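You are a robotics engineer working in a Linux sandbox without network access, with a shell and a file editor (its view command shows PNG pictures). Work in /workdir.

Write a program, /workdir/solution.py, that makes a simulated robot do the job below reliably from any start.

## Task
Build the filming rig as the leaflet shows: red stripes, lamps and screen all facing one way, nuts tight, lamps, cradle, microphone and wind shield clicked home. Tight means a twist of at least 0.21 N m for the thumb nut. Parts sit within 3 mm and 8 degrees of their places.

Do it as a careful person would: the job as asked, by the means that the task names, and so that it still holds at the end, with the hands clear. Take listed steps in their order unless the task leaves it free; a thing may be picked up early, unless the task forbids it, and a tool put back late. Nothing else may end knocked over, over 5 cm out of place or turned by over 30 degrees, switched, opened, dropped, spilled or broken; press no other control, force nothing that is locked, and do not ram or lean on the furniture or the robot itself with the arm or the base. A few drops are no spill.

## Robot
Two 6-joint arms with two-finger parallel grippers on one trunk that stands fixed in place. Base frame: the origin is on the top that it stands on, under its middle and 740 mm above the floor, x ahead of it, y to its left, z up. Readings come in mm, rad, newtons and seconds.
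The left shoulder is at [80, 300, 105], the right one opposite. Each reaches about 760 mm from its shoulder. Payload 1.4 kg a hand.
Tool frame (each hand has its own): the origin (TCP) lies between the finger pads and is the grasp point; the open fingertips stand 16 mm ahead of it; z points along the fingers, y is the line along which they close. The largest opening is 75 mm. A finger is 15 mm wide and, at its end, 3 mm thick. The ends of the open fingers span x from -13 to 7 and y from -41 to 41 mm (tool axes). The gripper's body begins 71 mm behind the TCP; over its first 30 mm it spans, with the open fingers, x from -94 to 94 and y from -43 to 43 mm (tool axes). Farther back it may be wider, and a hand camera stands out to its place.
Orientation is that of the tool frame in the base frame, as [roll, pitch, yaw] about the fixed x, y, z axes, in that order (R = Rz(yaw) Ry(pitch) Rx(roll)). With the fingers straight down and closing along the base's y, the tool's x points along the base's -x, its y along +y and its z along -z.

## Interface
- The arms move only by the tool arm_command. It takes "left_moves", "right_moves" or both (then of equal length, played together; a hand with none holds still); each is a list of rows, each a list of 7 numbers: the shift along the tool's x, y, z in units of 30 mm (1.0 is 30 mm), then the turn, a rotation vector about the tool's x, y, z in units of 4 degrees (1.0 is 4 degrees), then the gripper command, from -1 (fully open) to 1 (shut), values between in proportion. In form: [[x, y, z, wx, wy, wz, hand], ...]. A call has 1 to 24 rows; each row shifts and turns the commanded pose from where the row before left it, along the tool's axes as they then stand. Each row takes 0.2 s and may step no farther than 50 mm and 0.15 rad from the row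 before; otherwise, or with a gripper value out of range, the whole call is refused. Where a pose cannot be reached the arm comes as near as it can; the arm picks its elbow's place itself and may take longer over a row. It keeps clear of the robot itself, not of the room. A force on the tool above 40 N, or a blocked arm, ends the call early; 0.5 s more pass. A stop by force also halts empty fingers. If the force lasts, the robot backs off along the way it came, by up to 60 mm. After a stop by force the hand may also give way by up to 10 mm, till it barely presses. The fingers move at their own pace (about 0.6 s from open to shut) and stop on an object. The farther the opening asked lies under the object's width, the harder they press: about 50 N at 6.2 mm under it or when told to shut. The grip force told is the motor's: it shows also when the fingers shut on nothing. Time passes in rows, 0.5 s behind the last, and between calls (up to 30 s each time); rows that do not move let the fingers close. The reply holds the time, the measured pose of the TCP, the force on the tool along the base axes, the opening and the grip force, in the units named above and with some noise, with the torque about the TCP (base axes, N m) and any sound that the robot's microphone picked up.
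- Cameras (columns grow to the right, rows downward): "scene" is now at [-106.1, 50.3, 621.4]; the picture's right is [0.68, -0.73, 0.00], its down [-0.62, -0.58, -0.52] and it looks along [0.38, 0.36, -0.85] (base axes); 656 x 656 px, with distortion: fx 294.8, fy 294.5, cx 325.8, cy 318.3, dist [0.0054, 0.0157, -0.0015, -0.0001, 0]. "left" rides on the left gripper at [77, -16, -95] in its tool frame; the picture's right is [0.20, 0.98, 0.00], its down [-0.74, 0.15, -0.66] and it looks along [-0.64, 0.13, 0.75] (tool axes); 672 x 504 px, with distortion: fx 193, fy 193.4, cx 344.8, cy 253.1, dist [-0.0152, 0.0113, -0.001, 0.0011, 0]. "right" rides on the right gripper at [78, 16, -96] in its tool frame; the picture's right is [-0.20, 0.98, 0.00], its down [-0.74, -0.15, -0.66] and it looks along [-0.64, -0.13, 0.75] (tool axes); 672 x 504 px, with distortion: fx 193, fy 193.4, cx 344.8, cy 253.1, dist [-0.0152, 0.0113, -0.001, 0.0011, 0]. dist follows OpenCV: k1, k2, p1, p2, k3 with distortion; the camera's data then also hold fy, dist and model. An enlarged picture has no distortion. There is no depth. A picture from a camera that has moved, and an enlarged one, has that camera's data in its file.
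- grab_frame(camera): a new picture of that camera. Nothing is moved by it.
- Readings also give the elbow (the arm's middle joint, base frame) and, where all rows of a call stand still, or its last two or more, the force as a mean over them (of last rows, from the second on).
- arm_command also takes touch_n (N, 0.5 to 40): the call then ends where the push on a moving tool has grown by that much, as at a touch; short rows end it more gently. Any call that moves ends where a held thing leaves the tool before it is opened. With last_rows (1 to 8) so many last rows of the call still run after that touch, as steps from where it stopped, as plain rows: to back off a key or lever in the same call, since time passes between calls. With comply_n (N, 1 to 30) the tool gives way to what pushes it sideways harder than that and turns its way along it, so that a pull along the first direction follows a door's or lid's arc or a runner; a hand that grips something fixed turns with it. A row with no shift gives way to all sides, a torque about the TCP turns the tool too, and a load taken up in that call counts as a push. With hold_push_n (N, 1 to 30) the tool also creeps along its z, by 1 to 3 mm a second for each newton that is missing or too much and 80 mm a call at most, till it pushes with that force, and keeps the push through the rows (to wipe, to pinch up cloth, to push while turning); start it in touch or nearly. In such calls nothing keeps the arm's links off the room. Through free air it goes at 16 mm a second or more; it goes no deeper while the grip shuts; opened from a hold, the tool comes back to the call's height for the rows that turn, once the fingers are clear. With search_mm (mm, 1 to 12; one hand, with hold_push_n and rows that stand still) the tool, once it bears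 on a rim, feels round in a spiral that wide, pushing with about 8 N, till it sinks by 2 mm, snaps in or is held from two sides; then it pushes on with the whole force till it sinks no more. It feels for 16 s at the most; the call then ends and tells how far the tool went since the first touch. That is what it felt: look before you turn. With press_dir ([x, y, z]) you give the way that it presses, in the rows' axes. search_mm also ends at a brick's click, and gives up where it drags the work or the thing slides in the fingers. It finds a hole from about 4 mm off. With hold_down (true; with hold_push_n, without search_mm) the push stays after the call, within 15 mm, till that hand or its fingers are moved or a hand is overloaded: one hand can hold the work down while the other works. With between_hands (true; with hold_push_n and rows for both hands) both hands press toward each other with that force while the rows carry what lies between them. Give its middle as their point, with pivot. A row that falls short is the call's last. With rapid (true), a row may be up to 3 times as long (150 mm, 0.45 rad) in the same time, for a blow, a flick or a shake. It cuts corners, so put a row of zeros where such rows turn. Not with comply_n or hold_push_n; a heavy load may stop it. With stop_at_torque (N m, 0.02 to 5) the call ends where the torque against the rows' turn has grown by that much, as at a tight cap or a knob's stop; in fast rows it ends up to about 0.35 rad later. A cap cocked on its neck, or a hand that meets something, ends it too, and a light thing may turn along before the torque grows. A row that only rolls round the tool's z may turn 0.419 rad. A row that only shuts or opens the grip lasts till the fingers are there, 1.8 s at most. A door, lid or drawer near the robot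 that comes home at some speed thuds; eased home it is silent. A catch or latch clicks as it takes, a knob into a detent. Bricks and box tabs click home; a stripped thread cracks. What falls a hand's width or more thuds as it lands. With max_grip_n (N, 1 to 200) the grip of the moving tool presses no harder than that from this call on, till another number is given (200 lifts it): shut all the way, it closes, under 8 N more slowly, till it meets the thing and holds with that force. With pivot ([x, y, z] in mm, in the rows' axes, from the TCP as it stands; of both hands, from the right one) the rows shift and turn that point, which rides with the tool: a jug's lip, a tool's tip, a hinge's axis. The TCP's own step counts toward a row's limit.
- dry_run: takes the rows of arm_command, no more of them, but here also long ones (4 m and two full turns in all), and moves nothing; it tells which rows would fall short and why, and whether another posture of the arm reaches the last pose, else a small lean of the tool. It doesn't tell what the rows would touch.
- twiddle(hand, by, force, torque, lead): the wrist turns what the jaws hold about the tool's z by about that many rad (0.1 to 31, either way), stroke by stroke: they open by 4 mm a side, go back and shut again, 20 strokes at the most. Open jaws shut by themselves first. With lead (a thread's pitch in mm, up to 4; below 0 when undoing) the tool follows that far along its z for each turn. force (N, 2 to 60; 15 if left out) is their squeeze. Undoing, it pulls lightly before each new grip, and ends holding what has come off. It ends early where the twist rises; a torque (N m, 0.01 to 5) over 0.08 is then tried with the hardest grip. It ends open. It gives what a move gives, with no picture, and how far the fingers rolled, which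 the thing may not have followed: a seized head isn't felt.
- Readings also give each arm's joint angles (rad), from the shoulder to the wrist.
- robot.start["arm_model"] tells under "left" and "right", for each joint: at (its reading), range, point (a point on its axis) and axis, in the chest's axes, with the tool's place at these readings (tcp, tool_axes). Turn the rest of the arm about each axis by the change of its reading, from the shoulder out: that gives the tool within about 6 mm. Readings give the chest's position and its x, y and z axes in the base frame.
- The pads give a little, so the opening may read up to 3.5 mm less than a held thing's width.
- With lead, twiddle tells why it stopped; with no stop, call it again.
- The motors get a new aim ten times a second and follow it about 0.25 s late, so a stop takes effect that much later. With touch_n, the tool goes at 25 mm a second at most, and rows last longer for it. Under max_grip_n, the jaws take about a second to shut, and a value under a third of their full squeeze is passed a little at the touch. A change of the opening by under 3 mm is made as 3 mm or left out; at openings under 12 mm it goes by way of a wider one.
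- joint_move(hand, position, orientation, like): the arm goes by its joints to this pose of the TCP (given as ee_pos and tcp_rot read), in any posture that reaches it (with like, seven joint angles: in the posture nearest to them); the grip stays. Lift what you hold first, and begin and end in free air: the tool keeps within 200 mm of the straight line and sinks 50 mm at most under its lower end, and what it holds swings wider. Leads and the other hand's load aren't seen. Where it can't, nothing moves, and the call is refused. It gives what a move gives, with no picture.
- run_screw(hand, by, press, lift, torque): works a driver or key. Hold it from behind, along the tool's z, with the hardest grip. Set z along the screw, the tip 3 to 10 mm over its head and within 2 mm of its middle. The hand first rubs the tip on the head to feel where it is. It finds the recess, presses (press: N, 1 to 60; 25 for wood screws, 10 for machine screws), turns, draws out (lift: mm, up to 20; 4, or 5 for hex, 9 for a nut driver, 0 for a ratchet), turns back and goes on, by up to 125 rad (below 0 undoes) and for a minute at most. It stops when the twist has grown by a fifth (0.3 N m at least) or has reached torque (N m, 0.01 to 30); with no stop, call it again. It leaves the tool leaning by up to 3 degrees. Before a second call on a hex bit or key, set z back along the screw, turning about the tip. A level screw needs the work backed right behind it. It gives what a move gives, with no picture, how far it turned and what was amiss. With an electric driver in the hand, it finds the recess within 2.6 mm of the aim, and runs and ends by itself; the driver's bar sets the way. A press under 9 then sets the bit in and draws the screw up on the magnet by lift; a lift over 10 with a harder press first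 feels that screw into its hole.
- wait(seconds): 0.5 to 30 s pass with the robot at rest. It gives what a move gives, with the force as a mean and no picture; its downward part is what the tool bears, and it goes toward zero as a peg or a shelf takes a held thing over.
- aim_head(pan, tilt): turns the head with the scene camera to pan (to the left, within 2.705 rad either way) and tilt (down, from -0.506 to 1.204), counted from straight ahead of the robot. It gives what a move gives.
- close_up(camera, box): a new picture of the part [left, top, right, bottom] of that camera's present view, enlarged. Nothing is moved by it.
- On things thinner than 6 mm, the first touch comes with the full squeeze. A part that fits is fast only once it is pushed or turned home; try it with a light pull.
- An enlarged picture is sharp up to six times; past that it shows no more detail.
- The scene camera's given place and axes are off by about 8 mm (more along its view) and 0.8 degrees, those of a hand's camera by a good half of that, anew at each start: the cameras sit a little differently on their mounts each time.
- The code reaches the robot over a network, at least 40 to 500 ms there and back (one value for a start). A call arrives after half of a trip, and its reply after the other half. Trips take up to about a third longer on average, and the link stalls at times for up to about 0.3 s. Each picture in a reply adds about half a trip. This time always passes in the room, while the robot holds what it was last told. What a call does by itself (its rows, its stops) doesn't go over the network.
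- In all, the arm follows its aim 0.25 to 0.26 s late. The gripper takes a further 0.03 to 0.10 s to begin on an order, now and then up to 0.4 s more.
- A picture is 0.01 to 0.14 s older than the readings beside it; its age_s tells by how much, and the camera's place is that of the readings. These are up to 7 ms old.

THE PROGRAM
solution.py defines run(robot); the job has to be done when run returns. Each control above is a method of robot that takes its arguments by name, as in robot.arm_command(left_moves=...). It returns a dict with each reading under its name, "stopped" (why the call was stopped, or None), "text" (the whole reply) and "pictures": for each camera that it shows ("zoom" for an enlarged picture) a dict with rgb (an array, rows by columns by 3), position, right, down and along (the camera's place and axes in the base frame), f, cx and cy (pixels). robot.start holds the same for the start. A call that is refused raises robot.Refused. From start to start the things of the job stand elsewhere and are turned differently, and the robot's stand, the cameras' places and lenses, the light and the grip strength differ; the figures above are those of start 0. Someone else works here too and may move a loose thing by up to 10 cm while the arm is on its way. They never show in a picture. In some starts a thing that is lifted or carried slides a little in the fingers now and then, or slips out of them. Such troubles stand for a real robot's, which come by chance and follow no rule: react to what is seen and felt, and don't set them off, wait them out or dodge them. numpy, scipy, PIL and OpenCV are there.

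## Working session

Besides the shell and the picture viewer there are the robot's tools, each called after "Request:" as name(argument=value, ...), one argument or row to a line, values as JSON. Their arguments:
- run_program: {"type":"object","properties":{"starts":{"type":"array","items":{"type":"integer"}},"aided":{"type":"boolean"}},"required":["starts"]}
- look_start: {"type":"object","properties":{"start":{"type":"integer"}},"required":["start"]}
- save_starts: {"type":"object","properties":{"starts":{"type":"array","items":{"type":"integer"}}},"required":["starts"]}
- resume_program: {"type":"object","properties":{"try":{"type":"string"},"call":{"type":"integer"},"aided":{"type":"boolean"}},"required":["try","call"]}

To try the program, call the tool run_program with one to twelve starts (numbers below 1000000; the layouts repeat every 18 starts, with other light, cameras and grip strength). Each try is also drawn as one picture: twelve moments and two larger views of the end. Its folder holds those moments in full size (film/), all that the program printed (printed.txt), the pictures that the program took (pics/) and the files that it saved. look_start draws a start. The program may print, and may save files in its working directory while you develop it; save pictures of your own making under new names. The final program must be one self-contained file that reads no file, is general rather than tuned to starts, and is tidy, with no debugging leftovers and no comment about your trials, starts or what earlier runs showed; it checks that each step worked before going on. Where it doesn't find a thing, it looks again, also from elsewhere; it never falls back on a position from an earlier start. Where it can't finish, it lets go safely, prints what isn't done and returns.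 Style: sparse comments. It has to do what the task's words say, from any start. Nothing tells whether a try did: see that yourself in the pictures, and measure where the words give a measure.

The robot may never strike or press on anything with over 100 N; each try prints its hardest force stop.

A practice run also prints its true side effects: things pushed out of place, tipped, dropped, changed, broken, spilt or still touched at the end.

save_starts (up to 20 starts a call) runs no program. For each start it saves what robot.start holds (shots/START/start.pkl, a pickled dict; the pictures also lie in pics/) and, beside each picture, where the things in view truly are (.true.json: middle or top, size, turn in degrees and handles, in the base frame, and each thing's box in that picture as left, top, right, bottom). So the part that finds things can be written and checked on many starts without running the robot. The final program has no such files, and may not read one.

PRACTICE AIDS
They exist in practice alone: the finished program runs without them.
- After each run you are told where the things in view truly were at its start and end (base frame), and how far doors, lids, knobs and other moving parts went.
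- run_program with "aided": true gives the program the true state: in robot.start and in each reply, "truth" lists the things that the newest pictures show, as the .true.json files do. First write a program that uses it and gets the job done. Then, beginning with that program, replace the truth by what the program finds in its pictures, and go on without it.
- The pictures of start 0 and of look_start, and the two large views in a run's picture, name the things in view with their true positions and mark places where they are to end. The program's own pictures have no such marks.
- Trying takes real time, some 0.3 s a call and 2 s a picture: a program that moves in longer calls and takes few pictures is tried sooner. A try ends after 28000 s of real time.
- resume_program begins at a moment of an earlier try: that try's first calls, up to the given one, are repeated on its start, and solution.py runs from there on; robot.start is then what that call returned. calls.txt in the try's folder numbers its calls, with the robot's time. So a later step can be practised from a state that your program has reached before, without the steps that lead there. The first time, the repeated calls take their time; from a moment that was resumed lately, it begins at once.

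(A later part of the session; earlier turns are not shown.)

```bash
cd /workdir && for d in runs/039_*; do echo "== $d"; cat $d/printed.txt | cut -c1-160 | head -30; done; ls runs/039_start3013; head -5 runs/039_start3013/calls.txt | cut -c1-250
```

```text
== runs/039_start3006
Trouble with the lamp: a pose is out of reach.
Trouble with the lamp: a pose is out of reach.
== runs/039_start3007
== runs/039_start3008
== runs/039_start3009
== runs/039_start3011
== runs/039_start3013
Trouble with the bar: it has slipped out.
Trouble with the bar: it has slipped out.
Trouble with the nut: it has slipped out.
Trouble with the lamp: something is in the hand's way.
Trouble with the lamp: something is in the hand's way.
Trouble with the lamp: something is in the hand's way.
Trouble with the lamp: something is in the hand's way.
== runs/039_start3014
== runs/039_start3018
Trouble with the battery: it has slipped out.
== runs/039_start3020
== runs/039_start3023
== runs/039_start3024
== runs/039_start3026
Trouble with the nut: it has slipped out.
Trouble with the nut: it has to be picked up anew.
calls.txt
film
film.png
pics
printed.txt
solution.py
1 1.7 s joint_move
2 5.4 s arm_command
3 6.6 s wait
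4 7.8 s wait
5 7.9 s grab_frame
```

```bash
cd /workdir && sed -n 2250,2445p solution.py
```

```text
        self.look(taker)

    # Setting in

    def set_in(self, arm, seat):
        body, part, planned = seat.body, seat.part, seat.pose
        arm.heard, seat.stuck = "", False
        self.approach(arm, partial(seat.goal, arm), part.entry + part.rim + 16)
        if seat.parent.root.misses or norm(between(planned, seat.pose)[:3]) > 15:
            raise Trouble("its seat is not where it was")
        for _ in range(4):
            self.line_up(arm, seat)
            if self.lower(arm, seat):
                break
            seat.misses += 1
        else:
            raise Trouble("it does not go in")
        with suppress(Trouble):
            for force in () if arm.grasp.drop else PUSHES[1:] if part.clicks and not part.soft else (4,):
                if "snap" not in arm.heard:
                    arm.move(seat.goal(arm, max(0, seat.offset()[2] - 2)), push=force, at=seat.pose[:3, 3])
            arm.move(seat.goal(arm, seat.offset()[2]))
        seat.clicked = "snap" in arm.heard
        self.world.put(body, seat.parent, seat.local @ frame(7.4 * EZ * (body.kind == "nut")), (0.3, 0.3, 0.5), 0.7)
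        self.let_go(arm, body)
        self.look(arm)

    def line_up(self, arm, seat):
        top = seat.part.entry + seat.part.rim
        for height in (top + 7, top + 4):
            arm.move(seat.goal(arm, height), step=6)
            arm.learn()
            self.close_look(arm, seat.body, height - seat.part.entry + 5)
            if seat.body is self.phone:     # the hand's camera sees it only end on
                self.look_with_head(seat.body)
        if seat.parent.root.share < 0.45:
            seat.parent.root.misses += 1
            raise Trouble("its seat is not seen")
        for _ in range(4):
            arm.move(seat.goal(arm, top + 2))
            arm.learn()
            if norm(seat.offset()[:2] - seat.aim) < 0.7:
                break

    def lower(self, arm, seat):
        """Lowers a part step by step, feeling round in widening circles wherever it is held up."""
        end = arm.grasp.drop + 2 * seat.part.clicks
        while (height := seat.offset()[2]) > end + 3:
            goal = max(end - 2, height - 11)
            arm.move(seat.goal(arm, goal), step=2.5)
            if (height := seat.offset()[2]) > max(goal + 4, end + 3):
                for radius in (2, 3.5, 5):
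                    turn = np.arange(16) * np.pi / 6 + radius
                    circle = radius * np.r_[0.5, np.ones(13), 0.5, 0] * [np.cos(turn), np.sin(turn)]
                    path = [(height - 3.5, aside) for aside in circle.T] + [(max(end - 2, height - 7), (0, 0))]
                    arm.follow([seat.goal(arm, *step) for step in path])
                    if seat.offset()[2] < min(end + 5, seat.part.entry - 1.3):
                        return True
                    if seat.offset()[2] < max(height - 2.5, end + 3):
                        break
                else:
                    return False
        return True

    def finish(self, seat):
        """Sees that a part is home, and presses on it if it is not."""
        body = seat.body
        for presses_left in (2, 1, 0):
            if seat.clicked or (height := self.height_of(seat)) < 3 and not seat.part.clicks:
                break
            if presses_left:
                self.press_on(seat, PUSHES if seat.part.clicks else (3, 7))
            elif height > 4:
                seat.stuck = True
                raise Trouble("it sticks")
            elif seat.part.clicks:
                print(f"The {body.kind} looks to be home, but no click was heard.")
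        self.world.put(body, seat.parent, seat.local, 0.3, 0.7)

    def height_of(self, seat):
        body = seat.body
        self.world.loosen(body, (0.8, 0.8, 6), (1.5, 1.5, 0))
        self.close_look(self.looker, body, -8)
        if not (self.sees(self.looker, body, 5, 10) and seat.entered()):
            self.lose(body)
            raise Trouble("it is not in its place")
        return seat.offset()[2]

    def press_on(self, seat, forces):
        """Presses on top of a part with the shut fingers, harder each time, till it clicks."""
        body = seat.body
        corners = body.shape.corners
        top = corners[corners[:, 2] > body.top - 0.1]
        top = np.r_[(top.min(0) + top.max(0))[:2] / 2, body.top]
        poses = [Grasp(tool_pose(top, heading, tilt) @ frame(-16 * EZ), 0, tilt / 5 + 2 * abs(np.sin(heading * DEG)))
                 for heading in ANY_TURN for tilt in range(0, 45, 5)]
        for arm in (self.looker, self.other(self.looker)):
            cost, k = Holds(arm, body, poses, body.pose, 10).best(range(len(poses)))
            if cost < np.inf:
                break
        else:
            return
        self.make_way(arm)
        arm.travel(shifted(body.pose @ poses[k].pose, 14 * EZ))
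        self.close_look(arm, body)
        arm.grip(2)
        pose, arm.heard = body.pose @ poses[k].pose, ""
        arm.settle(shifted(pose, 8 * EZ), within=1.5)
        with suppress(Trouble):
            arm.move(pose, step=3)
            for force in forces:
                if "snap" not in arm.heard:
                    arm.move(pose, push=force, at=apply(pose, 16 * EZ))
        seat.clicked = "snap" in arm.heard
        arm.move(shifted(pose, 15 * EZ))
        arm.aim_fingers(50)
        arm.rise(10)
        self.look(arm)

    # The nuts; headings count from the line between the arm's foot and the post

    def over_nut(self, arm, seat, heading, height):
        at = seat.pose[:3, 3] + (height + 19) * EZ
        return arm.leaned(tool_pose(at, arm.bearing(at) + heading, 0), at - 10 * EZ)

    def swing(self, arm, seat, heading, height, **options):
        """Turns the hand about the post, ending at a height of the nut over its seat."""
        now = arm.tool_at(arm.target)
        start = wrap(np.arctan2(-now[0, 1], now[1, 1]) / DEG - arm.bearing(seat.pose[:3, 3])), now[2, 3] - seat.pose[2, 3] - 19
        path = np.linspace(start, (heading, height), int(abs(heading - start[0]) / 7.5) + 2)[1:]
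        arm.follow([self.over_nut(arm, seat, *step) for step in path], **options)

    @contextmanager
    def gripping(self, arm, seat, heading):
        """Turns the open hand back, sees how high the nut is, and holds it there meanwhile."""
        nut, base = seat.body, seat.parent
        self.swing(arm, seat, heading, seat.offset()[2])
        arm.sync()
        self.close_look(arm, nut, 8)
        height = np.clip(seat.offset()[2], 0, 9)
        if norm(between(arm.pose, self.over_nut(arm, seat, heading, height))[:3]) > 2.5:
            arm.move(self.over_nut(arm, seat, heading, height))
        arm.grip(0, 29)
        if abs(arm.gap - 29) > 2.5:
            raise Trouble("the fingers missed it")
        self.world.attach(nut, arm.tool)
        try:
            yield height
        finally:
            local = frame(seat.place + np.clip(seat.offset()[2], 0, 9) * EZ, yaw=yaw_of(inv(base.pose) @ nut.pose))
            self.world.put(nut, base, local, (0.2, 0.2, 1), (0.3, 0.3, 8))
            arm.grip(42)

    def screw_down(self, arm, seat):
        """Turns a nut down its post, stroke by stroke, till it is tight."""
        self.make_way(arm)
        arm.aim_fingers(42)
        arm.travel(self.over_nut(arm, seat, 75, 34))
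        self.look(arm)
        height = self.height_of(seat)
        arm.move(self.over_nut(arm, seat, 75, height), step=6)
        for _ in range(30):
            resists = True
            with self.gripping(arm, seat, 75) as height, suppress(Trouble):
                self.swing(arm, seat, -75, height - PITCH * 150 / 360 - 0.5, stop_at_torque=0.3)
                resists = arm.twist(-EZ, seat.pose[:3, 3]) > 0.4
            if resists and self.tighten(arm, seat):
                return arm.rise(35)
        raise Trouble("it does not come tight")

    def tighten(self, arm, seat):
        """Turns on in small steps till the twist is ample, or stays high while the pads slip."""
        twists = []
        with self.gripping(arm, seat, 45) as height:
            for heading in range(40, -45, -5):
                self.swing(arm, seat, heading, height)
                twists.append(arm.twist(-EZ, seat.pose[:3, 3]))
                if tight := twists[-1] > 0.7 or sum(twist > 0.47 for twist in twists) > 4:
                    break
            arm.move(arm.pose)
        if tight and height > 2.5:
            raise Trouble("it jams above the bar")
        return tight


def run(robot):
    builder = Builder(robot)
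    to_do = list(builder.steps())
    try:
        builder.survey()
        while to_do:
            builder.install(to_do[0])
            to_do.pop(0)
    except Trouble as trouble:
        print(f"Stopped: {trouble}. Not in place: {', '.join(seat.body.kind for seat in to_do)}.")
    builder.park()
```

```bash
cd /workdir && sed -n 1322,1400p solution.py
```

```text
@dataclass(eq=False)
class Grasp:
    pose: np.ndarray        # the tool's, in the part's frame
    width: float
    cost: float = 0
    drop: float = 0         # how far the part is left to slide home by itself
    final: bool = False     # whether it is meant for setting the part in

    def turned(self, turn):
        return replace(self, pose=frame(yaw=turn) @ self.pose)


@dataclass(eq=False)
class Part:
    """How a kind of part is held and set in."""
    grasps: list            # those that suit its seat
    pinches: list           # (axis, width, points) of all places where it can be held at all
    entry: float            # height over its seat at which it enters what takes it
    turns: tuple = (0,)     # turns about its axis that change nothing
    clicks: bool = False
    soft: bool = False
    rim: float = 0          # how far a wall beside the entry stands higher

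    @cache
    def any_grasps(self, shape):
        """All grasps that keep the part ahead of the gripper's body and its camera."""
        grasps = [Grasp(frame(point, np.roll(np.eye(3), axis - 1, 0) @ rot(EY * angle * DEG)) @ frame(-tip * EZ, yaw=flip),
                        width, tip / 6 + norm(np.subtract(point, points[0])) / 60)
                  for axis, width, points in self.pinches for point in points
                  for angle in ANY_TURN for flip in (0, 180) for tip in (0, 6, 10, 13, 15.2)]
        return [grasp for grasp in grasps if apply(inv(grasp.pose), shape.corners)[:, 2].min() > -66]


def holds(width, points, headings, tilts, drops=(0,)):
    """Earlier points, small tilts and short drops are preferred."""
    return [Grasp(tool_pose(point, heading, tilt), width, 0.6 * rank + abs(tilt) / 12 + drop / 8, drop, True)
            for rank, point in enumerate(points) for heading in headings for tilt in tilts for drop in drops]


def spots(xs, ys, zs):
    return list(product(*map(np.atleast_1d, (xs, ys, zs))))


ANY_TURN, FLATS, ALONG, ACROSS = tuple(range(0, 360, 15)), tuple(range(0, 360, 30)), (0, 180), (-90, 90)
PARTS = {
    "remote": Part(holds(29.5, [(0, 0, 19)], ACROSS, (0, 10, -10, 20)),
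                   [(0, 29.5, spots(0, (0, 16, -16), 9)), (1, 49.2, spots(0, 0, 9))], 5.5),
    "microphone": Part(holds(21.8, spots(0, 0, (44, 50)), (0,), (0, 10, 20)),
                       [(1, 21.8, spots(0, 0, (35, 20, 50)))], 12, ANY_TURN, clicks=True),
    "shield": Part(holds(34, [(0, 0, 24)], (0,), (0, 10, 20, 30)),
                   [(1, 34, spots(0, 0, (20, 9, 28)))], 23, ANY_TURN, clicks=True, soft=True),
    "tube": Part(holds(21.8, spots(0, 0, (50, 60)), (0,), range(0, 45, 5), (0, 15, 30)),
                 [(1, 21.8, spots(0, 0, (40, 15, 65)))], 110, ANY_TURN),
    "bar": Part(holds(35.6, spots(0, (0, 25, -25, 45, -45, 60, -60), 19), ACROSS, range(-10, 25, 5)),
                [(0, 35.6, spots(0, (0, 45, -45), 7)), (2, 14, spots(0, (30, -30), 7))], 30),
    "nut": Part(holds(29, spots(0, 0, (19, 17)), (0,), range(0, 50, 5), (8,)), [(1, 29, spots(0, 0, 10))], 16.5, FLATS),
    "cradle": Part(holds(59.8, [(-7, 0, 69), (-8, 0, 72)], ALONG, range(-10, 45, 5))
                   + holds(19.6, [(0, 0, 34)], ACROSS, range(-20, 35, 5)),
                   [(0, 19.6, spots(0, 0, 24)), (1, 19.6, spots(0, 0, 22)), (1, 59.8, spots(-7, 0, 66)),
                    (0, 17.2, spots(0, (40, -40, 62, -62), 42)), (2, 15.5, spots(-5, (45, -45), 44))], 12, clicks=True),
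    "lamp": Part(holds(53.6, spots(0, 0, (52, 58, 46, 64)) + [(6, 0, 64)], ALONG, range(-10, 45, 5)),
                 [(1, 53.6, spots((3, -4, 10), 0, (47, 32, 62))), (0, 35.7, spots(-8, 0, (42, 52))),
                  (2, 49.6, spots(0, (18, -18), 47)), (1, 18, spots(0, 0, 17))], 12, clicks=True),
    "battery": Part(holds(35.6, [(-1, 0, 51), (0, 0, 45)], ALONG, range(-10, 55, 5), (0, 4, 11))
                    + holds(11.7, spots(0, 0, (52, 46)), ACROSS, range(-45, 70, 5), (4, 11)),
                    [(1, 35.6, spots(0, 0, (27, 10, 44))), (0, 11.7, spots(0, (0, 9, -9), (27, 10, 44))),
                     (2, 53.9, spots(0, 0, 27))], 28, rim=10),
    "filter": Part(holds(45.6, spots(-2, 0, (55, 48)), ALONG, range(-10, 55, 5), (8, 15))
                   + holds(3.4, spots(0, 0, (57, 50)), ACROSS, range(-45, 70, 5), (8, 15)),
                   [(1, 45.6, spots(0, 0, (31, 12, 50))), (0, 3.4, spots(0, (0, 13, -13), (31, 10, 52))),
                    (2, 61.9, spots(0, 0, 31))], 46),
    "phone": Part(holds(8.4, spots(0, (0, 20, -20, 45, -45, 58, -58), (56, 42)), ACROSS, range(-45, 80, 5)),
                  [(0, 8.4, spots(0, (0, 30, -30, 56, -56), (54, 17))), (2, 70.6, spots(0, (0, 28, -28), 35.3))], 19, rim=15),
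}
MEETINGS = [(340, 0, 180), (320, -60, 200), (380, 60, 160), (300, 20, 240)]
FAR = 65    # how far short of a part the other hand first stops, its errors being unknown there


def strain(arm, goals, slack=0, press_at=None):
```

```bash
cd /workdir && sed -n 1640,1975p solution.py
```

```text
        for k, way in enumerate(ways):
            change = changes[k % 8]
            crest = (change > 2.2 * changes[(k + 4) % 8]) & (change >= np.maximum(pulled(change, way), pulled(change, -way)))
            contrast = (change / (image.mean(2) + 0.12)) ** 2
            strength = crest * free * contrast / (contrast + 0.1 ** 2)
            for maps, match in zip(self.maps, matches):
                near = cv2.dilate(strength * np.maximum(pulled(match, 2 * way), pulled(match, 3 * way)), disc)
                maps[k] = cv2.GaussianBlur(near, (0, 0), 0.4 * reach) - np.where(free, 0.35, 0.1)

    def best_shift(self, pose, span):
        """The best score and pose among level shifts of a pose, each set down on what lies under it."""
        steps = self.smear * np.arange(-(span // self.smear), span // self.smear + 1)
        shifts = np.array(spots(steps, steps, 0.0))
        points = apply(pose, self.skin) + shifts[:, None]
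        under = cv2.remap(self.ground, np.float32((points[..., :2] - TABLE[0]) / CELL), None, cv2.INTER_NEAREST)
        shifts[:, 2] = (under - points[..., 2]).max(1)
        self.body.local = shifted(pose, shifts[len(shifts) // 2])
        e = Edges(self.view, [self.body], [self.body], 70)
        if len(e.uv) < 12:
            return -1, pose
        uv = self.view.project(e.points + (shifts - shifts[len(shifts) // 2])[:, None])[0]
        col, row = np.rint(uv.clip(0, self.view.size - 1)).astype(int).T
        way = np.rint(np.arctan2(*e.normal.T[::-1]) * 8 / np.pi).astype(int) % 16
        scores = self.maps[np.searchsorted(self.paints, e.paint), way, row.T, col.T] @ np.bincount(e.edge)[e.edge] ** -0.5
        return scores.max(), shifted(pose, shifts[scores.argmax()])

    def lying(self, places, span):
        """The part's resting poses in all turns, each at its best shift from each place."""
        found = []
        for rest in resting_poses(self.body):
            radius = norm(apply(rest, self.skin)[:, :2], axis=1).max()
            upright = len(PARTS[self.body.kind].turns) > 1 and abs(rest[2, 2]) > 0.99
            for yaw in np.linspace(0, 360, 1 if upright else int(2.2 * radius / self.smear) + 6, endpoint=False):
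                found += [self.best_shift(frame(place, yaw=yaw) @ rest, span) for place in places]
        return found

    def leaning(self, found):
        """Adds the best of some poses, leaned at random, since a part may lie against something."""
        rng, middle = np.random.default_rng(0), self.body.shape.middle
        radii = norm(np.cross(np.eye(3), np.ptp(self.skin, axis=0) / 2), axis=1)
        for spread in (12, 8, 5, 3):
            for pose in self.apart(found, 15, 7):
                turns = rng.normal(size=(12, 3)) * spread / radii
                found += [self.best_shift(pose @ twisted(frame(), np.r_[0, 0, 0, turn], middle), 8) for turn in turns]
        return found

    def apart(self, found, count, distance, points=None):
        """The best poses that differ from each other by some distance of these points."""
        points, poses = self.skin if points is None else points, []
        for _, pose in sorted(found, key=lambda item: -item[0]):
            if len(poses) < count and all(norm(apply(pose - other, points), axis=-1).mean() > distance for other in poses):
                poses.append(pose)
        return poses


LOOKOUTS = [(310, 360, 70), (300, 130, 20), (200, 50, -120), (310, 250, -70), (370, 520, -20), (220, 670, 110),
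            (400, 660, 40), (420, 60, -40), (410, 300, 0), (300, -60, -60), (230, 500, 60), (330, 780, 70)]
LEFT_ASIDE = tool_pose((240, 600, 180), 60, 20)


def around(points, margin):
    return np.vstack([points + margin * way for way in (EX, -EX, EY, -EY)])


class Scene:
    """The arms, the things of the job, and the ways to look at them."""

    def __init__(self, robot):
        self.world = world = World()
        self.arms = self.left, self.right = Arm(robot, world, "left"), Arm(robot, world, "right")
        self.eyes, self.right_calibrated = {arm: Eye(robot, world, arm.side, arm.camera) for arm in self.arms}, False
        for arm, eye in self.eyes.items():
            eye.fit(eye.lens, arm.fingers, 0.35)
        self.head = Eye(robot, world, "scene", world.add("head", None, pose_of(robot.start["pictures"]["scene"]), 8, 0.8))
        world.loosen(self.head.camera, 0, (0, 0, 3), frame(self.left.chain.foot))
        self.base, self.bar, self.remote, self.shield = map(world.add, ("base", "bar", "remote", "shield"))
        self.nuts = [world.add("nut"), world.add("nut")]
        lamp_tray, phone_tray = world.add("lamp tray"), world.add("phone tray")

        def slotted(kind, tray, *place):
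            body = world.add(kind, tray, frame(place), (0.4, 0.4, 0.1), (0.7, 0.7, len(PARTS[kind].turns) == 1))
            body.homes.append((tray, body.local))
            return body

        self.lamps = [slotted("lamp", lamp_tray, -50, y, 8) for y in (48, -48)]
        self.batteries = [slotted("battery", lamp_tray, 10, y, 4) for y in (-48, 48)]
        self.filters = [slotted("filter", lamp_tray, 60, y, 4) for y in (-48, 48)]
        self.phone, self.cradle = slotted("phone", phone_tray, -60, 0, 4), slotted("cradle", phone_tray, -5, 0, 8)
        self.tubes = [slotted("tube", phone_tray, 55, y, 4) for y in (0, 62)]
        self.microphone = slotted("microphone", phone_tray, 55, -62, 8)

    def standing(self):
        """The things that stand on the table, the large ones first."""
        things = [b for b in self.world.bodies if b.parent is None and b.kind not in ("tool", "head")]
        return sorted(things, key=lambda b: -np.ptp(b.shape.corners[:, :2], axis=0).prod())

    def other(self, arm):
        return self.right if arm is self.left else self.left

    def holder(self, body):
        return next((arm for arm in self.arms if body.parent is arm.tool), None)

    def lose(self, body):
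        body.astray = body.pose
        self.world.put(body, None, None, 0, 0)

    def make_way(self, arm):
        """Takes the other hand out of the space between the arms."""
        other, aside = self.other(arm), self.right.home if arm is self.left else LEFT_ASIDE
        if norm(between(other.pose, aside)[:3]) > 80:
            other.travel(aside)

    def look(self, arm, points=None):
        """Takes a picture and follows all that is known in it; a wide one is searched for the rest."""
        world, eye = self.world, self.eyes[arm]
        view = eye.picture(points)
        self.view, self.looker = view, arm
        holder = self.holder(self.shield)
        self.shield.shape = shield_shape(self.shield.local[1, :3], holder.gap + 1) if holder else SHAPES["shield"]
        found = [b for b in self.standing() if b.local is not None]
        for body in sorted(found, key=lambda b: eye.uncovered(view, world.family(b)).sum()):
            self.follow_standing(arm, body)
        for body in world.bodies:
            if body.kind in PARTS and self.holder(body):
                self.follow_held(eye, view, body)
        for body in self.standing() if points is None else ():
            if (body.local is None or body.misses) and body.astray is None and eye.find(view, body):
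                body.misses = 0
                self.doubt_overlaps(body)

    def follow_standing(self, arm, body):
        world, eye, level = self.world, self.eyes[arm], frame(body.middle)

        def loosen():
            arm.fade(0)
            world.loosen(body, (2, 2, 0), (0, 0, 10 if body.kind == "nut" else 1.5), level)

        if body.kind in PARTS:
            world.loosen(body, (0.6, 0.6, 0), (0, 0, 3 if body.kind == "nut" else 0), level)
        body.share = eye.fit(self.view, world.family(body), doubts=[(0.85, loosen)])
        if body.share > 0.55:
            body.misses = 0
        elif body.share < 0.5 and eye.in_plain_view(self.view, body):
            body.misses += 1

    def follow_held(self, eye, view, body):
        """A held part may have slid between the pads."""
        world, holder = self.world, self.holder(body)

        def slid(shift, turn, by=0):
            def loosen():
                body.local = frame(R=rot(EY * by * DEG)) @ body.local
                world.loosen(body, (shift, 0.5, shift), (1, turn, 1), holder.pose)
                if eye is self.eyes[self.other(holder)]:
                    world.loosen(body, 3, 2)
            return loosen

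        world.loosen(body, (0.2, 0, 0.2), (0, 0.3, 2 * (body.kind == "nut")), holder.pose)
        doubts = [(0.85, slid(3, 4)), (0.75, slid(9, 8))] + [(0.6, slid(9, 8, by)) for by in (-20, 20, -40, 40)]
        body.share = eye.fit(view, [body], doubts=doubts)

    def look_with_head(self, body):
        """A second view of a part that is held over the rig."""
        world, head = self.world, self.head
        view = head.picture(around(np.vstack([body.corners, self.bar.corners, self.base.corners]), 25))
        for arm in self.arms:
            joints = arm.chain.forward(arm.q)[1]
            view.cover(np.vstack(np.linspace(joints[:-1], joints[1:], 12)), 42)
        world.loosen(head.camera, 1, 0.1)
        if head.fit(view, world.family(self.base), 0.4) >= 0.4:
            self.follow_held(head, view, body)

    def doubt_overlaps(self, body):
        room = Obstacles(self.world.family(body))
        for other in self.standing():
            if other is not body and other.local is not None and room.gap(cloud([other], frame()), table=False) < -3:
                other.misses += 1

    def close_look(self, arm, body, down=0):
        self.look(arm, around(np.vstack([body.corners, body.corners - down * EZ]), 14))

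    def sees(self, arm, body, shift=1, turn=5, least=0.58):
        """Whether the last picture bears out a body's pose, or one within some doubt of it."""
        eye = self.eyes[arm]
        if eye.agreement(self.view, body) < 0.72:
            eye.fit(self.view, [body], doubts=[(1, lambda: self.world.loosen(body, shift, turn))])
        return not eye.agreement(self.view, body) < least

    def look_from_above(self, arm, x, y, heading):
        """Brings the camera over a place, heading about one way, and looks."""
        poses, costs = [], []
        for turn in range(-90, 91, 30):
            for height in (205, 235, 265):
                at = np.r_[x, y, height] - apply(frame(yaw=heading + turn), (50, 0, 0))
                out = unit((at - arm.chain.foot) * (1, 1, 0))
                for lean in range(0, 55, 5):
                    poses.append(twisted(tool_pose(at, heading + turn, 0), np.r_[0, 0, 0, np.cross(out, EZ) * lean * DEG], at))
                    costs.append(abs(turn) / 3 + lean + height / 10)
        q = arm.joints_for(poses)
        costs = np.where((arm.room(q) > 3) & (arm.chain.self_gap(q) > 10), costs, np.inf)
        self.make_way(arm)
        for k in np.argsort(costs):
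            if costs[k] < np.inf and arm.clearance(poses[k]) >= 20:
                arm.travel(poses[k])
                self.look(arm)
                return True

    def look_at(self, arm, body):
        self.look_from_above(arm, *body.middle[:2], arm.bearing(body.middle))

    def locate(self, body):
        """Searches for a thing that is not found yet, or was not seen where it had been."""
        if body.local is not None and not body.misses:
            return
        last = body.astray if body.local is None else body.pose
        places = list(LOOKOUTS)
        if last is not None:
            places.sort(key=lambda place: norm(place[:2] - last[:2, 3]))
            places.insert(0, (*last[:2, 3], self.left.bearing(last[:3, 3])))
        for place in places + [np.add(place, (0, 0, 70)) for place in places] if body.astray is None else ():
            self.look_from_above(self.left, *place)
            if body.local is not None and not body.misses:
                return
        last = frame(LOOKOUTS[0][:2] + (0,)) if last is None else last
        if body.kind not in PARTS or not any(self.search(body, last, np.add(places, (0, 0, turn))) for turn in (0, 70)):
            raise Lost(f"the {body.kind} is not to be found")

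    def search(self, body, last, places):
        """Looks for a part that may have fallen: first where it was, then for its outline all over the table."""
        arm = self.left
        self.world.put(body, None, None, 0, 0)
        body.astray, tried = last, []
        for home in body.known_homes():
            if norm((home - last)[:3, 3]) < 80 and self.make_out(arm, body, apply(home, (body.top - 10) * EZ), last):
                return True
        for place in places:
            if not self.look_from_above(arm, *place):
                continue
            scan = Scan(self.eyes[arm], self.view, body, np.r_[place[:2], 0], 5)
            found = scan.lying(np.add(spots((-130, 0, 130), (-130, 0, 130), 0), np.r_[place[:2], 0]), 65)
            likely = [apply(pose, body.shape.middle) for pose in scan.apart(found, 3, 40, body.shape.middle[None])]
            for at in likely + [np.minimum(apply(last, body.shape.middle), (np.inf, np.inf, 30))]:
                if all(norm(at[:2] - other[:2]) > 25 for other in tried):
                    tried.append(at)
                    if self.make_out(arm, body, at, last):
                        return True
        return False

    def make_out(self, arm, body, at, last):
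        """Tells whether a part lies at a place, and how; views from two sides have to agree on it."""
        eye, guesses, verdicts = self.eyes[arm], None, []
        for turn in (-35, 45, -90, 100):
            self.world.put(body, None, None, 0, 0)
            if self.look_from_above(arm, *at[:2], arm.bearing(at) + turn) and eye.hidden(around(at + 10 * EZ, 12)) < 0.5:
                self.look(arm, around(at, norm(np.ptp(body.shape.corners, axis=0)) / 2 + 25))
                guesses = self.weigh(body, guesses or self.first_guesses(body, at, last), last) or guesses
                verdicts.append(body.local is not None and eye.agreement(self.view, body) > 0.6
                                and self.overlap(body) < (4 if verdicts else 10))
                if sum(verdicts) == 2:
                    body.misses = 0
                    self.doubt_overlaps(body)
                    return True
                if not verdicts[0] or len(verdicts) == 3:
                    break
        self.world.put(body, None, None, 0, 0)

    def overlap(self, body):
        """How deep a part would be in the table or in what it cannot have knocked aside, unless in its slot or seat."""
        if any(norm((home - body.pose)[:2, 3]) < 6 for home in body.known_homes()):
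            return 0
        things = [b for b in self.world.things(but=body) if b.parent or 2 * len(b.shape.skin) > len(body.shape.skin)]
        return -min(Obstacles(things).gap(cloud([body], frame()), 0), Obstacles([body]).gap(cloud(things, frame()), 0, False))

    def first_guesses(self, body, at, last):
        scan = Scan(self.eyes[self.looker], self.view, body, at, 3)
        poses = scan.apart(scan.leaning(scan.lying([at], 30)), 8, 5)
        poses += [T for T in (last, *body.known_homes()) if norm((apply(T, body.shape.middle) - at)[:2]) < 60]
        first, middle = self.world.save(), frame(body.shape.middle)
        fitted = [pose for _, pose in self.weigh(body, [(0, pose) for pose in poses], last)]
        self.world.restore(first)
        flipped = [pose @ middle @ frame(R=rot(np.pi * axis)) @ inv(middle) for pose in (fitted or poses)[:2] for axis in (EX, EY, EZ)]
        return [(0, pose) for pose in fitted[:6] + flipped]

    def weigh(self, body, guesses, last):
        """Fits each guess to the picture and adds to its score; the world is left with the best."""
        world, eye = self.world, self.eyes[self.looker]
        first, weighed = world.save(), []
        for score, pose in guesses:
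            world.put(body, None, pose, 0, 0)
            world.loosen(body, 2.5, 4, frame(body.middle))
            eye.fit(self.view, [body], 0, [(0.9, lambda: world.loosen(body, (4, 4, 10), 12, frame(body.middle)))])
            ayes, votes = eye.votes(self.view, body)
            turned = norm(between(last, body.pose)[3:]) if len(PARTS[body.kind].turns) == 1 else lean_of(inv(last) @ body.pose) * DEG
            if ayes > 0.4 * votes:
                score += (ayes - 0.4 * votes) * (1 - 0.04 * turned) / max(1, self.overlap(body) / 4)
                weighed.append((score, body.pose, world.save()))
            world.restore(first)
        weighed.sort(key=lambda guess: -guess[0])
        if weighed:
            world.restore(weighed[0][2])
        return [guess[:2] for guess in weighed]

    def survey(self):
        for place in LOOKOUTS[:6]:
            with suppress(Trouble):
                self.look_from_above(self.left, *place)
        for body in self.standing():
            self.locate(body)

    def calibrate_right(self):
        """Lets the right hand look at what the left one has found, to learn its own errors."""
        if not self.right_calibrated:
            for place in ((230, -40, 60), (260, 60, 100), (300, 120, 20), (200, 150, 70)):
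                self.look_from_above(self.right, *place)
            self.right_calibrated = True

    def free_spot(self, arm, body):
        """A place on the table, well within reach, also the left arm's, with room round it."""
        room = Obstacles(self.world.things(but=body))
        places = np.mgrid[150:420:15, -400:700:15, 10:11].reshape(3, -1).T
        reach = norm(places - arm.chain.foot, axis=1)
        places = places[(reach > 260) & (reach < 390)]
        costs = [norm(at - body.pose[:3, 3]) / 10 + max(0, norm(at - self.left.chain.foot) - 410) / 2
                 - room.gap(at + np.outer((0, 40, 80), EZ), 70, table=False) for at in places]
        return frame(places[np.argmin(costs)] * (1, 1, 0))


PITCH = 1.25
PUSHES = (8, 13, 19, 25, 30, 34)


class Seat:
    """Where a part is to end, on the thing that takes it."""

    def __init__(self, body, parent, place):
        self.body, self.parent, self.place, self.part = body, parent, place, PARTS[body.kind]
```

```bash
cd /workdir && sed -n 1975,2252p solution.py
```

```text
        self.body, self.parent, self.place, self.part = body, parent, place, PARTS[body.kind]
        self.turn, self.clicked, self.stuck, self.misses = 0, False, False, 0
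        body.homes.append((parent, self.local))

    @property
    def local(self):
        return frame(self.place, yaw=self.turn)

    @property
    def pose(self):
        return self.parent.pose @ self.local

    @property
    def aim(self):
        """After a few misses the part is aimed beside where the seat is seen, each time another way."""
        n = max(0, self.misses - 1)
        way = np.array([np.cos(2.4 * n), np.sin(2.4 * n) * (1.8 if self.body.kind == "phone" else 1)])
        return way * 0.8 * np.sqrt(n % 9)

    def offset(self):
        """How far the part is off to the side where it enters, and how high it is."""
        T = inv(self.pose) @ self.body.pose
        return np.r_[apply(T, EZ * max(0, self.part.entry - T[2, 3]))[:2], T[2, 3]]

    def entered(self):
        T = inv(self.pose) @ self.body.pose
        faces_right = len(self.part.turns) > 1 or abs(yaw_of(T)) < 8
        return norm(T[:2, 3]) < 3.5 and lean_of(T) < 8 and faces_right and -4 < T[2, 3] < max(4, self.part.entry - 2)

    def goal(self, arm, height, aside=(0, 0)):
        """The tool's pose that holds the part at a height over the seat."""
        aside = self.aim + aside
        pose = self.pose @ frame((*aside, height)) @ inv(self.body.local)
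        mouth = apply(self.pose, (*aside, max(height, self.part.entry)))
        return arm.leaned(pose, mouth, self.pose[:3, 1] if self.body.kind in ("bar", "phone") else None)


class Builder(Scene):
    def steps(self):
        base, bar, lamps = self.base, self.bar, self.lamps
        yield Seat(self.remote, base, (*BRACKET, 13.5))
        yield Seat(self.microphone, base, (*SOCKET, 14))
        yield Seat(self.shield, self.microphone, (0, 0, 57))
        yield from (Seat(tube, base, (*post, 12)) for tube, post in zip(self.tubes, POSTS))
        yield Seat(bar, base, (-40, 0, 92))
        yield from (Seat(nut, base, (*post, 106)) for nut, post in zip(self.nuts, POSTS))
        yield Seat(self.cradle, bar, (0, 0, 2))
        yield from (Seat(lamp, bar, (0, y, 2)) for lamp, y in zip(lamps, (135, -135)))
        yield from (Seat(battery, lamp, (-16.5, 0, 34)) for battery, lamp in zip(self.batteries, lamps))
        yield from (Seat(filter_, lamp, (12.4, 0, 26)) for filter_, lamp in zip(self.filters, lamps))
        yield Seat(self.phone, self.cradle, (0, 0, 40))

    def install(self, seat, tries=10):
        body = seat.body
        for attempt in range(tries):
            for arm in self.arms:
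                arm.snags = arm.snags + [arm.errand] if attempt > 1 else []
            try:
                if attempt:
                    self.recover(body)
                if attempt == 6 and (arm := self.holder(body)):
                    self.put_down(arm, body)
                    self.lose(body)
                self.locate(seat.parent.root)
                self.locate(body.root)
                if not self.holder(body) and (seat.stuck or not seat.entered()):
                    self.pick(seat)
                if self.holder(body):
                    self.set_in(self.ready_hand(seat), seat)
                else:
                    self.look_at(self.left, body)
                return self.screw_down(self.left, seat) if body.kind == "nut" else self.finish(seat)
            except Lost:
                raise
            except Trouble as trouble:
                print(f"Trouble with the {body.kind}: {trouble}.")
        raise Trouble(f"the {body.kind} cannot be set in")

    def recover(self, body):
        """Gets the hands, and the part if it is still held, clear of all else."""
        if (holder := self.holder(body)) and not holder.holds:
            self.lose(body)
        holder = self.holder(body)
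        for arm in self.arms:
            if arm is not holder:
                if arm.width or arm.squeeze > 1.5:
                    arm.grip(arm.gap + 12)
                if arm.clearance(arm.pose) < 12:
                    with suppress(Trouble):
                        if holder:
                            arm.draw_back(60)
                        else:
                            arm.rise(40)
        if holder:
            self.lift(holder, body)

    def park(self):
        for body in self.world.bodies:
            if body.kind in PARTS and self.holder(body):
                with suppress(Trouble):
                    self.recover(body)
                    if arm := self.holder(body):
                        self.put_down(arm, body)
        for arm in (self.right, self.left):
            if norm(between(arm.pose, arm.home)[:3]) > 40:
                with suppress(Trouble):
                    arm.travel(arm.home)

    def approach(self, arm, goal, height):
        """Goes to goal(height) and looks; the right hand, whose errors are less known, first looks from higher up."""
        self.make_way(arm)
        if arm is self.right:
            with suppress(Trouble):
                arm.travel(goal(height + 45))
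                self.look(arm)
        arm.travel(goal(height))
        self.look(arm)

    # Picking up

    def plan_pick(self, seat):
        if grasp := choose_grasp(self.left, seat.body, seat.pose):
            return self.left, grasp
        self.calibrate_right()
        if grasp := choose_grasp(self.right, seat.body, seat.pose):
            return self.right, grasp
        for relay in self.relays(seat, 6, seat.body.pose[2, 2] < -0.5):
            if plan := relay.from_table():
                return plan
        # The part has to be laid down another way first.
        places = {arm: self.free_spot(arm, seat.body) for arm in self.arms}
        plans = {(arm, grasp): grasp.cost + way_down(arm, seat.body, grasp, places[arm])[0]
                 for arm in self.arms for grasp in relay.picks(arm)}
        if min(plans.values(), default=np.inf) == np.inf:
            raise Trouble("there is no way to hold it")
        return min(plans, key=plans.get)

    def relays(self, seat, margin, overturned):
        """The way to the seat and, for an overturned part, the one to a spot where it can be set on its feet."""
        yield Relay(self.arms, seat.body, seat.pose, margin)
        if overturned:
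            yield Relay(self.arms, seat.body, self.free_spot(self.right, seat.body), margin)

    def pick(self, seat):
        """Looks from above the planned grasp, planning anew while the part is not where it was thought."""
        body, unseen = seat.body, 0

        def above(margin):
            pose = body.pose @ grasp.pose
            pose = shifted(pose, (body.corners[:, 2].max() - pose[2, 3] + 18 + margin) * EZ)
            return arm.leaned(pose, pose[:3, 3])

        def as_planned():
            change = between(planned, body.pose)
            return not body.root.misses and norm(change[:3]) < 12 and (len(seat.part.turns) > 1 or norm(change[3:]) < 12 * DEG)

        for _ in range(5):
            self.locate(body.root)
            (arm, grasp), planned = self.plan_pick(seat), body.pose
            arm.aim_fingers(grasp.width + 16)
            self.approach(arm, above, 12)
            if as_planned():
                arm.move(above(3))
                arm.learn()
                self.close_look(arm, body)
                if not self.sees(arm, body):
                    unseen += 1
                    if unseen % 2 == 0 and not body.root.misses:
                        self.lose(body)
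                elif as_planned():
                    self.seize(arm, body, grasp, EZ)
                    self.lift(arm, body)
                    return self.look(arm)
        raise Trouble("it is not seen clearly")

    def seize(self, arm, body, grasp, back):
        """Stops short of the grasp for a last look, and shuts the fingers on the part."""
        arm.move(shifted(body.pose @ grasp.pose, 4 * back))
        arm.learn()
        self.close_look(arm, body)
        if not self.sees(arm, body, least=0.36):
            raise Trouble("it is not between the fingers")
        arm.settle(body.pose @ grasp.pose, within=1, tries=2)
        if np.ptp(body.corners[:, 2]) < 10 and not self.holder(body):
            arm.move(body.pose @ grasp.pose, push=3)
        soft = PARTS[body.kind].soft
        arm.grip(0, grasp.width, 7 if soft else 200)
        if not arm.holds or not -3.5 - 9 * soft < arm.gap - grasp.width < 3.5:
            raise Trouble("the fingers missed it")
        self.take_hold(arm, body, grasp)

    def take_hold(self, arm, body, grasp):
        """The pads centre the part between them and set it square."""
        world = self.world
        arm.grasp, body.astray, body.misses = grasp, None, 0
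        world.attach(body, arm.tool)
        world.loosen(body, (0.3, 3, 0.3), (4, 0.7, 4), arm.pose)
        R = arm.pose[:3, :3]
        miss = between(body.pose @ grasp.pose, arm.pose)
        rows = world.relative(body, arm.tool, arm.pose[:3, 3])
        ways = np.array([np.r_[R[:, 1], 0, 0, 0], np.r_[0, 0, 0, R[:, 0]], np.r_[0, 0, 0, R[:, 2]]])
        world.measure(ways @ rows, ways @ miss, (0.2, 0.4 * DEG, 0.4 * DEG))

    def lift(self, arm, body):
        """Lifts a part clear, and again if its weight has sagged the arm."""
        room = Obstacles(self.world.things())
        for _ in range(2):
            points = cloud([body], frame())
            if rise := next((rise for rise in range(0, 130, 5) if room.gap(points + rise * EZ) > 10), 130):
                arm.rise(rise + 5)
                arm.learn(25)

    def let_go(self, arm, body):
        arm.grip(arm.grasp.width + 10)
        if arm.grasp.final:
            arm.rise(body.corners[:, 2].max() - arm.pose[2, 3] + 26)
        else:
            arm.draw_back(stand_off(body, arm.grasp) + 10)

    def put_down(self, arm, body):
        """Sets a part down on a free spot."""
        cost, rest = way_down(arm, body, replace(arm.grasp, pose=inv(body.local)), self.free_spot(arm, body), 3)
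        if cost == np.inf:
            raise Trouble("there is no way to put it down")
        goal = rest @ inv(body.local)
        self.make_way(arm)
        arm.travel(shifted(goal, 25 * EZ))
        self.look(arm)
        goal = rest @ inv(body.local)
        arm.settle(shifted(goal, 6 * EZ), tries=1)
        arm.move(shifted(goal, -EZ), step=3)
        self.world.put(body, None, rest, 3, 3)
        body.astray = body.pose
        self.let_go(arm, body)

    # Changing hands

    def ready_hand(self, seat):
        """Passes a part from hand to hand till one holds it so that it can be set in."""
        body = seat.body
        for _ in range(3):
            arm, seat.turn = self.holder(body), 0
            arm.grasp = held = replace(arm.grasp, pose=inv(body.local), cost=0)
            ways = list(product(seat.part.turns, sorted({grasp.drop for grasp in seat.part.grasps})))
            grasps = [replace(held, drop=drop, cost=drop / 8).turned(turn) for turn, drop in ways]
            cost, k = Holds(arm, body, grasps, seat.pose, seat.part.entry, 2.5 * held.final).best(range(len(grasps)))
            if cost < np.inf:
                seat.turn, held.drop = ways[k]
                return arm
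            self.calibrate_right()
            plans = (relay.from_hand(arm, held) for relay in self.relays(seat, 3.5, held.pose[2, 2] > 0.5))
            if not (plan := next(filter(None, plans), None)):
                break
            self.hand_over(arm, body, *plan)
        self.put_down(self.holder(body), body)
        raise Trouble("it has to be picked up anew")

    def hand_over(self, giver, body, grasp, pose):
        taker, back = self.other(giver), stand_off(body, grasp)
        self.make_way(giver)
        giver.travel(pose @ inv(body.local))
        self.look(giver)
        taker.aim_fingers(grasp.width + 16)
        taker.travel(body.pose @ grasp.pose @ frame(-(back + FAR) * EZ), wary=True)
        self.look(taker)
        for away in (back + 25, back):
            if not self.sees(taker, body, 12):
                raise Trouble("the other hand does not see it")
            taker.settle(body.pose @ grasp.pose @ frame(-away * EZ), tries=1)
            self.close_look(taker, body)
        self.seize(taker, body, grasp, -taker.pose[:3, 2])
        giver.grip(giver.grasp.width + 12)
        giver.draw_back(stand_off(body, giver.grasp) + 10)
        taker.learn(25)
        self.make_way(taker)
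        self.look(taker)

    # Setting in
```

```bash
cd /workdir && sed -n 1085,1320p solution.py
```

```text
        self.open_to(self.gap)
        return points, solids

    def surroundings(self):
        """Points on the hand, as it is and as it is to open, and on its load, in the tool's frame; and all else."""
        carried = self.world.family(self.tool)
        points = cloud(carried, self.pose)
        if (gap := 37.5 * (1 - self.hand)) > self.gap + 5:
            points = np.vstack([points, self.opened(round(gap))[0]])
        return points, Obstacles([b for b in self.world.known() if b not in carried] + self.world.stand_ins())

    def clearance(self, pose):
        points, room = self.surroundings()
        return room.gap(apply(pose, points))

    def length(self, a, b):
        """How far the tool goes between two postures, with a turn of one radian as 260 mm."""
        T = self.chain.forward(np.linspace(a, b, 9))[0]
        turns = norm(rotvec(T[1:, :3, :3] @ T[:-1, :3, :3].swapaxes(1, 2)), axis=1)
        return 8 * max(norm(np.diff(T[:, :3, 3], axis=0), axis=1).max(), 260 * turns.max())

    def above(self, q):
        """Ways up or back from a posture, each a list of postures; the tool leans out where it must."""
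        T = self.tool_at(q)
        out = unit((T[:3, 3] - self.chain.foot) * (1, 1, 0))
        backs = self.joints_for([T @ frame(-back * EZ) for back in (60, 120)], q)
        backs = [[b] for b in backs[self.room(backs) > 1]]
        ways = [[]]
        for rise in (20, 50, 90, 140, 200):
            poses = [twisted(T, np.r_[rise * EZ + away * out, np.cross(out, EZ) * lean * DEG], T[:3, 3])
                     for away, lean in ((0, 0), (0, 8), (15, 8), (0, 16), (25, 16), (10, 25), (50, 25), (30, 35), (80, 35), (80, 50))]
            found = self.joints_for(poses, q)
            found = found[(self.room(found) > 1) & (self.chain.self_gap(found) > 4)]
            if len(found):
                ways += [way + [found[0]] for way in ways[:3]]
        return ways + backs + [back + way for back in backs for way in ways[1:] if len(way) == 1][-3:]

    def route(self, start, end, margin, slope):
        """A short way that keeps a margin; from a tight end the gap has to grow with a slope."""
        points, room = self.surroundings()
        ends = self.tool_at(np.array([start, end]))
        tight = np.array([room.gap(apply(T, points), margin + 6) for T in ends]) - 2.5

        @cache
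        def slack(a, b):
            q = np.linspace(a, b, int(self.length(a, b) / 10) + 2)
            least = min(0, self.chain.self_gap(q).min() - min(2, self.chain.self_gap(np.array([start, end])).min()))
            for T in self.tool_at(q):
                away, gap = norm(ends[:, :3, 3] - T[:3, 3], axis=1), room.gap(apply(T, points), margin)
                least = min(least, gap - min(margin, *(tight + slope * away)) if gap > min(0, *tight + 1) else -7)
                if least < -6:
                    break
            return least

        paths = [[start, *up, *down[::-1], end] for up in self.above(start) for down in self.above(end)]
        paths.sort(key=lambda path: norm(np.diff(path, axis=0) * (1, 1, 1, 0.6, 0.4, 0.2), axis=1).sum() + 0.05 * len(path))
        best = -6, None
        for path in paths:
            least = 0
            for a, b in sorted(pairwise(map(tuple, path)), key=lambda leg: norm(np.subtract(*leg))):
                least = min(least, slack(a, b))
                if least <= best[0]:
                    break
            if least > best[0]:
                best = least, path
            if least == 0:
                break
        return best[1]


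SIGNS = {
    "base": (12, range(-180, 180, 6), [("grey", (-66, 54), both(126)), ("red", (59, 67), both(124))]),
    **dict.fromkeys(("lamp tray", "phone tray"), (20, range(-90, 90, 6), [("wood", both(81), both(91))])),
    "bar": (14, range(-90, 90, 2), [("red", (13, 18), both(153))]),
    "remote": (18, range(-90, 90, 15), [("grey", both(4), both(4, -11)), ("grey", both(4), both(4, 11))]),
    "nut": (11, [0], [("brass", both(11), both(11))]),
    "shield": (18, [0], [("yellow", both(13), both(13))]),
}
TABLE, CELL = np.array([(-60, -360), (660, 1060)]), 2.0


class Eye:
    """Looks with a camera and tells the world what it sees."""

    def __init__(self, robot, world, name, camera):
        self.robot, self.world, self.name, self.camera = robot, world, name, camera
        first = robot.start["pictures"][name]
        self.white = self.table_colour(View(first, camera, 1))
        self.lens = View(first, camera, self.white)

    def table_colour(self, view):
        grid = np.mgrid[200:450:5, -300:300:5, 0:1].reshape(3, -1).T + view.pose[1, 3] * EY
        uv, depth = view.project(grid)
        rgb = view.rgb[tuple(uv[view.inside(uv) & (depth > 0)].astype(int).T[::-1])]
        level = rgb.min(1)
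        return np.median(rgb[level > np.percentile(level, 55)], axis=0)

    def picture(self, points=None):
        """A new picture, enlarged to hold these points if any are given."""
        for arm in self.world.limbs:
            arm.pause()
        robot, size = self.robot, self.lens.size
        if points is None:
            picture = robot.grab_frame(camera=self.name)["pictures"][self.name]
        else:
            uv = self.lens.project(points)[0].clip(0, size)
            half = size * np.clip((np.ptp(uv, axis=0) / size).max() / 2 + 0.02, 1 / 10, 0.5)
            middle = ((uv.min(0) + uv.max(0)) / 2).clip(half, size - half)
            picture = robot.close_up(camera=self.name, box=[int(v) for v in np.r_[middle - half, middle + half]])["pictures"]["zoom"]
        return View(picture, self.camera, self.white)

    def fit(self, view, bodies, least=0.5, doubts=()):
        """Fits bodies; a fit under `least` is not taken in.

        Each doubt, a share and a function that loosens the state, is tried as well while the fit is under that share.
        """
        world = self.world
        first = world.save()
        best = world.fit(view, bodies), world.save()
        for enough, loosen in doubts:
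            if not best[0] > enough:
                world.restore(first)
                loosen()
                share = world.fit(view, bodies)
                if share > np.nan_to_num(best[0]) + 0.06:
                    best = share, world.save()
        world.restore(best[1] if best[0] >= least else first)
        return best[0]

    def votes(self, view, body):
        """The votes of a body's edges that it is where it is thought to be, and all of their votes."""
        e = Edges(view, [body], [b for b in self.world.known() if b is not self.camera])
        if len(e.uv) < 12:
            return np.nan, np.nan
        scale = view.f[0] / e.depth
        e.measure(3 + scale)
        vote = np.bincount(e.edge)[e.edge] ** -0.5
        return e.match(0 * scale, np.maximum(1.3, 0.6 * scale))[1] @ vote, vote.sum()

    def agreement(self, view, body):
        return np.divide(*self.votes(view, body))

    def hidden(self, points):
        """The share of some points that things stand in front of."""
        eye = self.camera.pose[:3, 3]
        return np.any([b.shape.hides(apply(inv(b.pose), points), apply(inv(b.pose), eye), 0) for b in self.world.things()
                       if b.kind != "head"], axis=0).mean()

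    def in_plain_view(self, view, body):
        uv, depth = view.project(apply(body.pose, body.shape.skin))
        others = [b for b in self.world.known() if b not in self.world.family(body) and b is not self.camera]
        free = self.uncovered(view, others)[tuple(uv.clip(0, view.size - 1).astype(int).T[::-1])]
        return np.mean((free > 0) & (depth > 25) & (depth < 350)) > 0.5

    def uncovered(self, view, bodies):
        """Where the picture is valid and shows none of these bodies."""
        mask = view.valid.copy()
        for b in bodies:
            for _, corners in b.shape.solids:
                uv, depth = view.project(apply(b.pose, corners))
                if (depth > 5).sum() > 2:
                    hull = cv2.convexHull(uv[depth > 5].clip(-3000, 3000).astype(np.int32))
                    cv2.fillConvexPoly(mask, hull, 0)
        return cv2.erode(mask, np.ones((5, 5), np.uint8))

    def sightings(self, view, sign, others):
        """The likeliest (score, x, y, yaw) of a pattern of paints, on a top view of the table."""
        height, yaws, patches = sign
        x, y = np.meshgrid(*(np.arange(lo, hi, CELL) for lo, hi in TABLE.T))
        uv, depth = view.project(np.dstack([x, y, 0 * x + height]))
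        uv = np.where(depth[..., None] > 30, uv, -9).astype(np.float32)
        eye = view.pose[:3, 3]
        seen = cv2.remap(self.uncovered(view, others), uv, None, cv2.INTER_NEAREST, borderValue=0)
        seen = np.float32(seen * (np.hypot(x - eye[0], y - eye[1]) < 1.7 * eye[2]))
        if not seen.any():
            return []
        rgb = cv2.remap(view.rgb, uv, None, cv2.INTER_LINEAR)
        layers = np.float32(np.dstack([seen] + [paint_match(rgb, paint) * seen for paint, _, _ in patches]))
        left, top, w, h = cv2.boundingRect(np.uint8(seen))
        middle, n = np.array([left + w / 2, top + h / 2]), int(np.hypot(w, h) / 2)
        pad = int(max(np.abs([xs, ys]).max() for _, xs, ys in patches) / CELL) + 16
        found = []
        for yaw in yaws:
            R = rot(EZ * yaw * DEG)[:2, :2]
            turned = cv2.warpAffine(layers, np.c_[R, middle - R @ (n + pad, n + pad)], (2 * (n + pad),) * 2,
                                    flags=cv2.INTER_LINEAR | cv2.WARP_INVERSE_MAP)
            sums = cv2.integral(turned, sdepth=cv2.CV_32F)

            def total(xs, ys, grow, layer):
                (x0, x1), (y0, y1) = np.rint((np.array([xs, ys]) + (-grow, grow)) / CELL + 0.5).astype(int) + pad
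                parts = [sums[j:j + 2 * n:2, i:i + 2 * n:2, [0, layer]] for j in (y0, y1) for i in (x0, x1)]
                return parts[0] - parts[1] - parts[2] + parts[3], (x1 - x0) * (y1 - y0)

            score = 1
            for k, (_, xs, ys) in enumerate(patches):
                gap = 4 + 0.04 * min(np.ptp(xs), np.ptp(ys))
                (inner, area), (near, near_area), (far, far_area) = (total(xs, ys, i * gap, k + 1) for i in range(3))
                ring, ring_area = far - near, far_area - near_area
                on = inner[..., 1] / np.maximum(inner[..., 0], 0.7 * area)
                off = ring[..., 1] / np.maximum(ring[..., 0], 1)
                score = score * (on - 1.6 * off).clip(0) ** (1 / len(patches)) * (ring[..., 0] > 0.4 * ring_area)
            score = np.float32(score)
            for i, j in np.argwhere((score > 0.2) & (score == cv2.dilate(score, np.ones((9, 9)))))[:50]:
                found.append((score[i, j], *TABLE[0] + CELL * (middle + R @ (2 * j - n, 2 * i - n)), yaw))
        apart = []
        for sighting in sorted(found, reverse=True):
            at = np.array(sighting[1:3])
            if np.abs(at - TABLE).min() > 110 and all(norm(at - other[1:3]) > 25 + (pad - 16) * CELL / 2 for other in apart):
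                apart.append(sighting)
        return [sighting for sighting in apart[:3] if sighting[0] > 0.55 * apart[0][0]]

    def find(self, view, body):
        """Searches a picture for a thing that stands on the table."""
        world = self.world
        first, group = world.save(), world.family(body)
        others = [b for b in world.known() if b not in group and b is not self.camera]
        best = (0.55 if body.kind in PARTS else 0.48), first
        for _, x, y, yaw in self.sightings(view, SIGNS[body.kind], others):
            turns = (0, 90, 180, 270) if "tray" in body.kind else (0, 180) if body.kind in ("bar", "remote") else (0,)
            for turn in sorted(turns, key=lambda turn: abs(wrap(yaw + turn))):
                world.restore(first)
                pose = frame((x, y, 0), yaw=yaw + turn)
                if body.kind == "bar" and turn:
                    pose = pose @ frame((-30.4, 0, 0))
                world.put(body, None, pose, (60, 60, 0), (0, 0, 0 if body.kind == "shield" else 20))
                across = np.linalg.svd([pose[:3, 3] - self.camera.pose[:3, 3]])[2][1:]
                rows = world.relative(body, self.camera, pose[:3, 3])
                world.measure(np.vstack([across @ rows[:3], rows[5]]), np.zeros(3), (4, 4, 4 * DEG))
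                share = world.fit(view, group)
                if share > best[0] + 0.04:
                    best = share, world.save()
                if best[0] > 0.62:
                    break
        world.restore(best[1])
        return best[1] is not first
```

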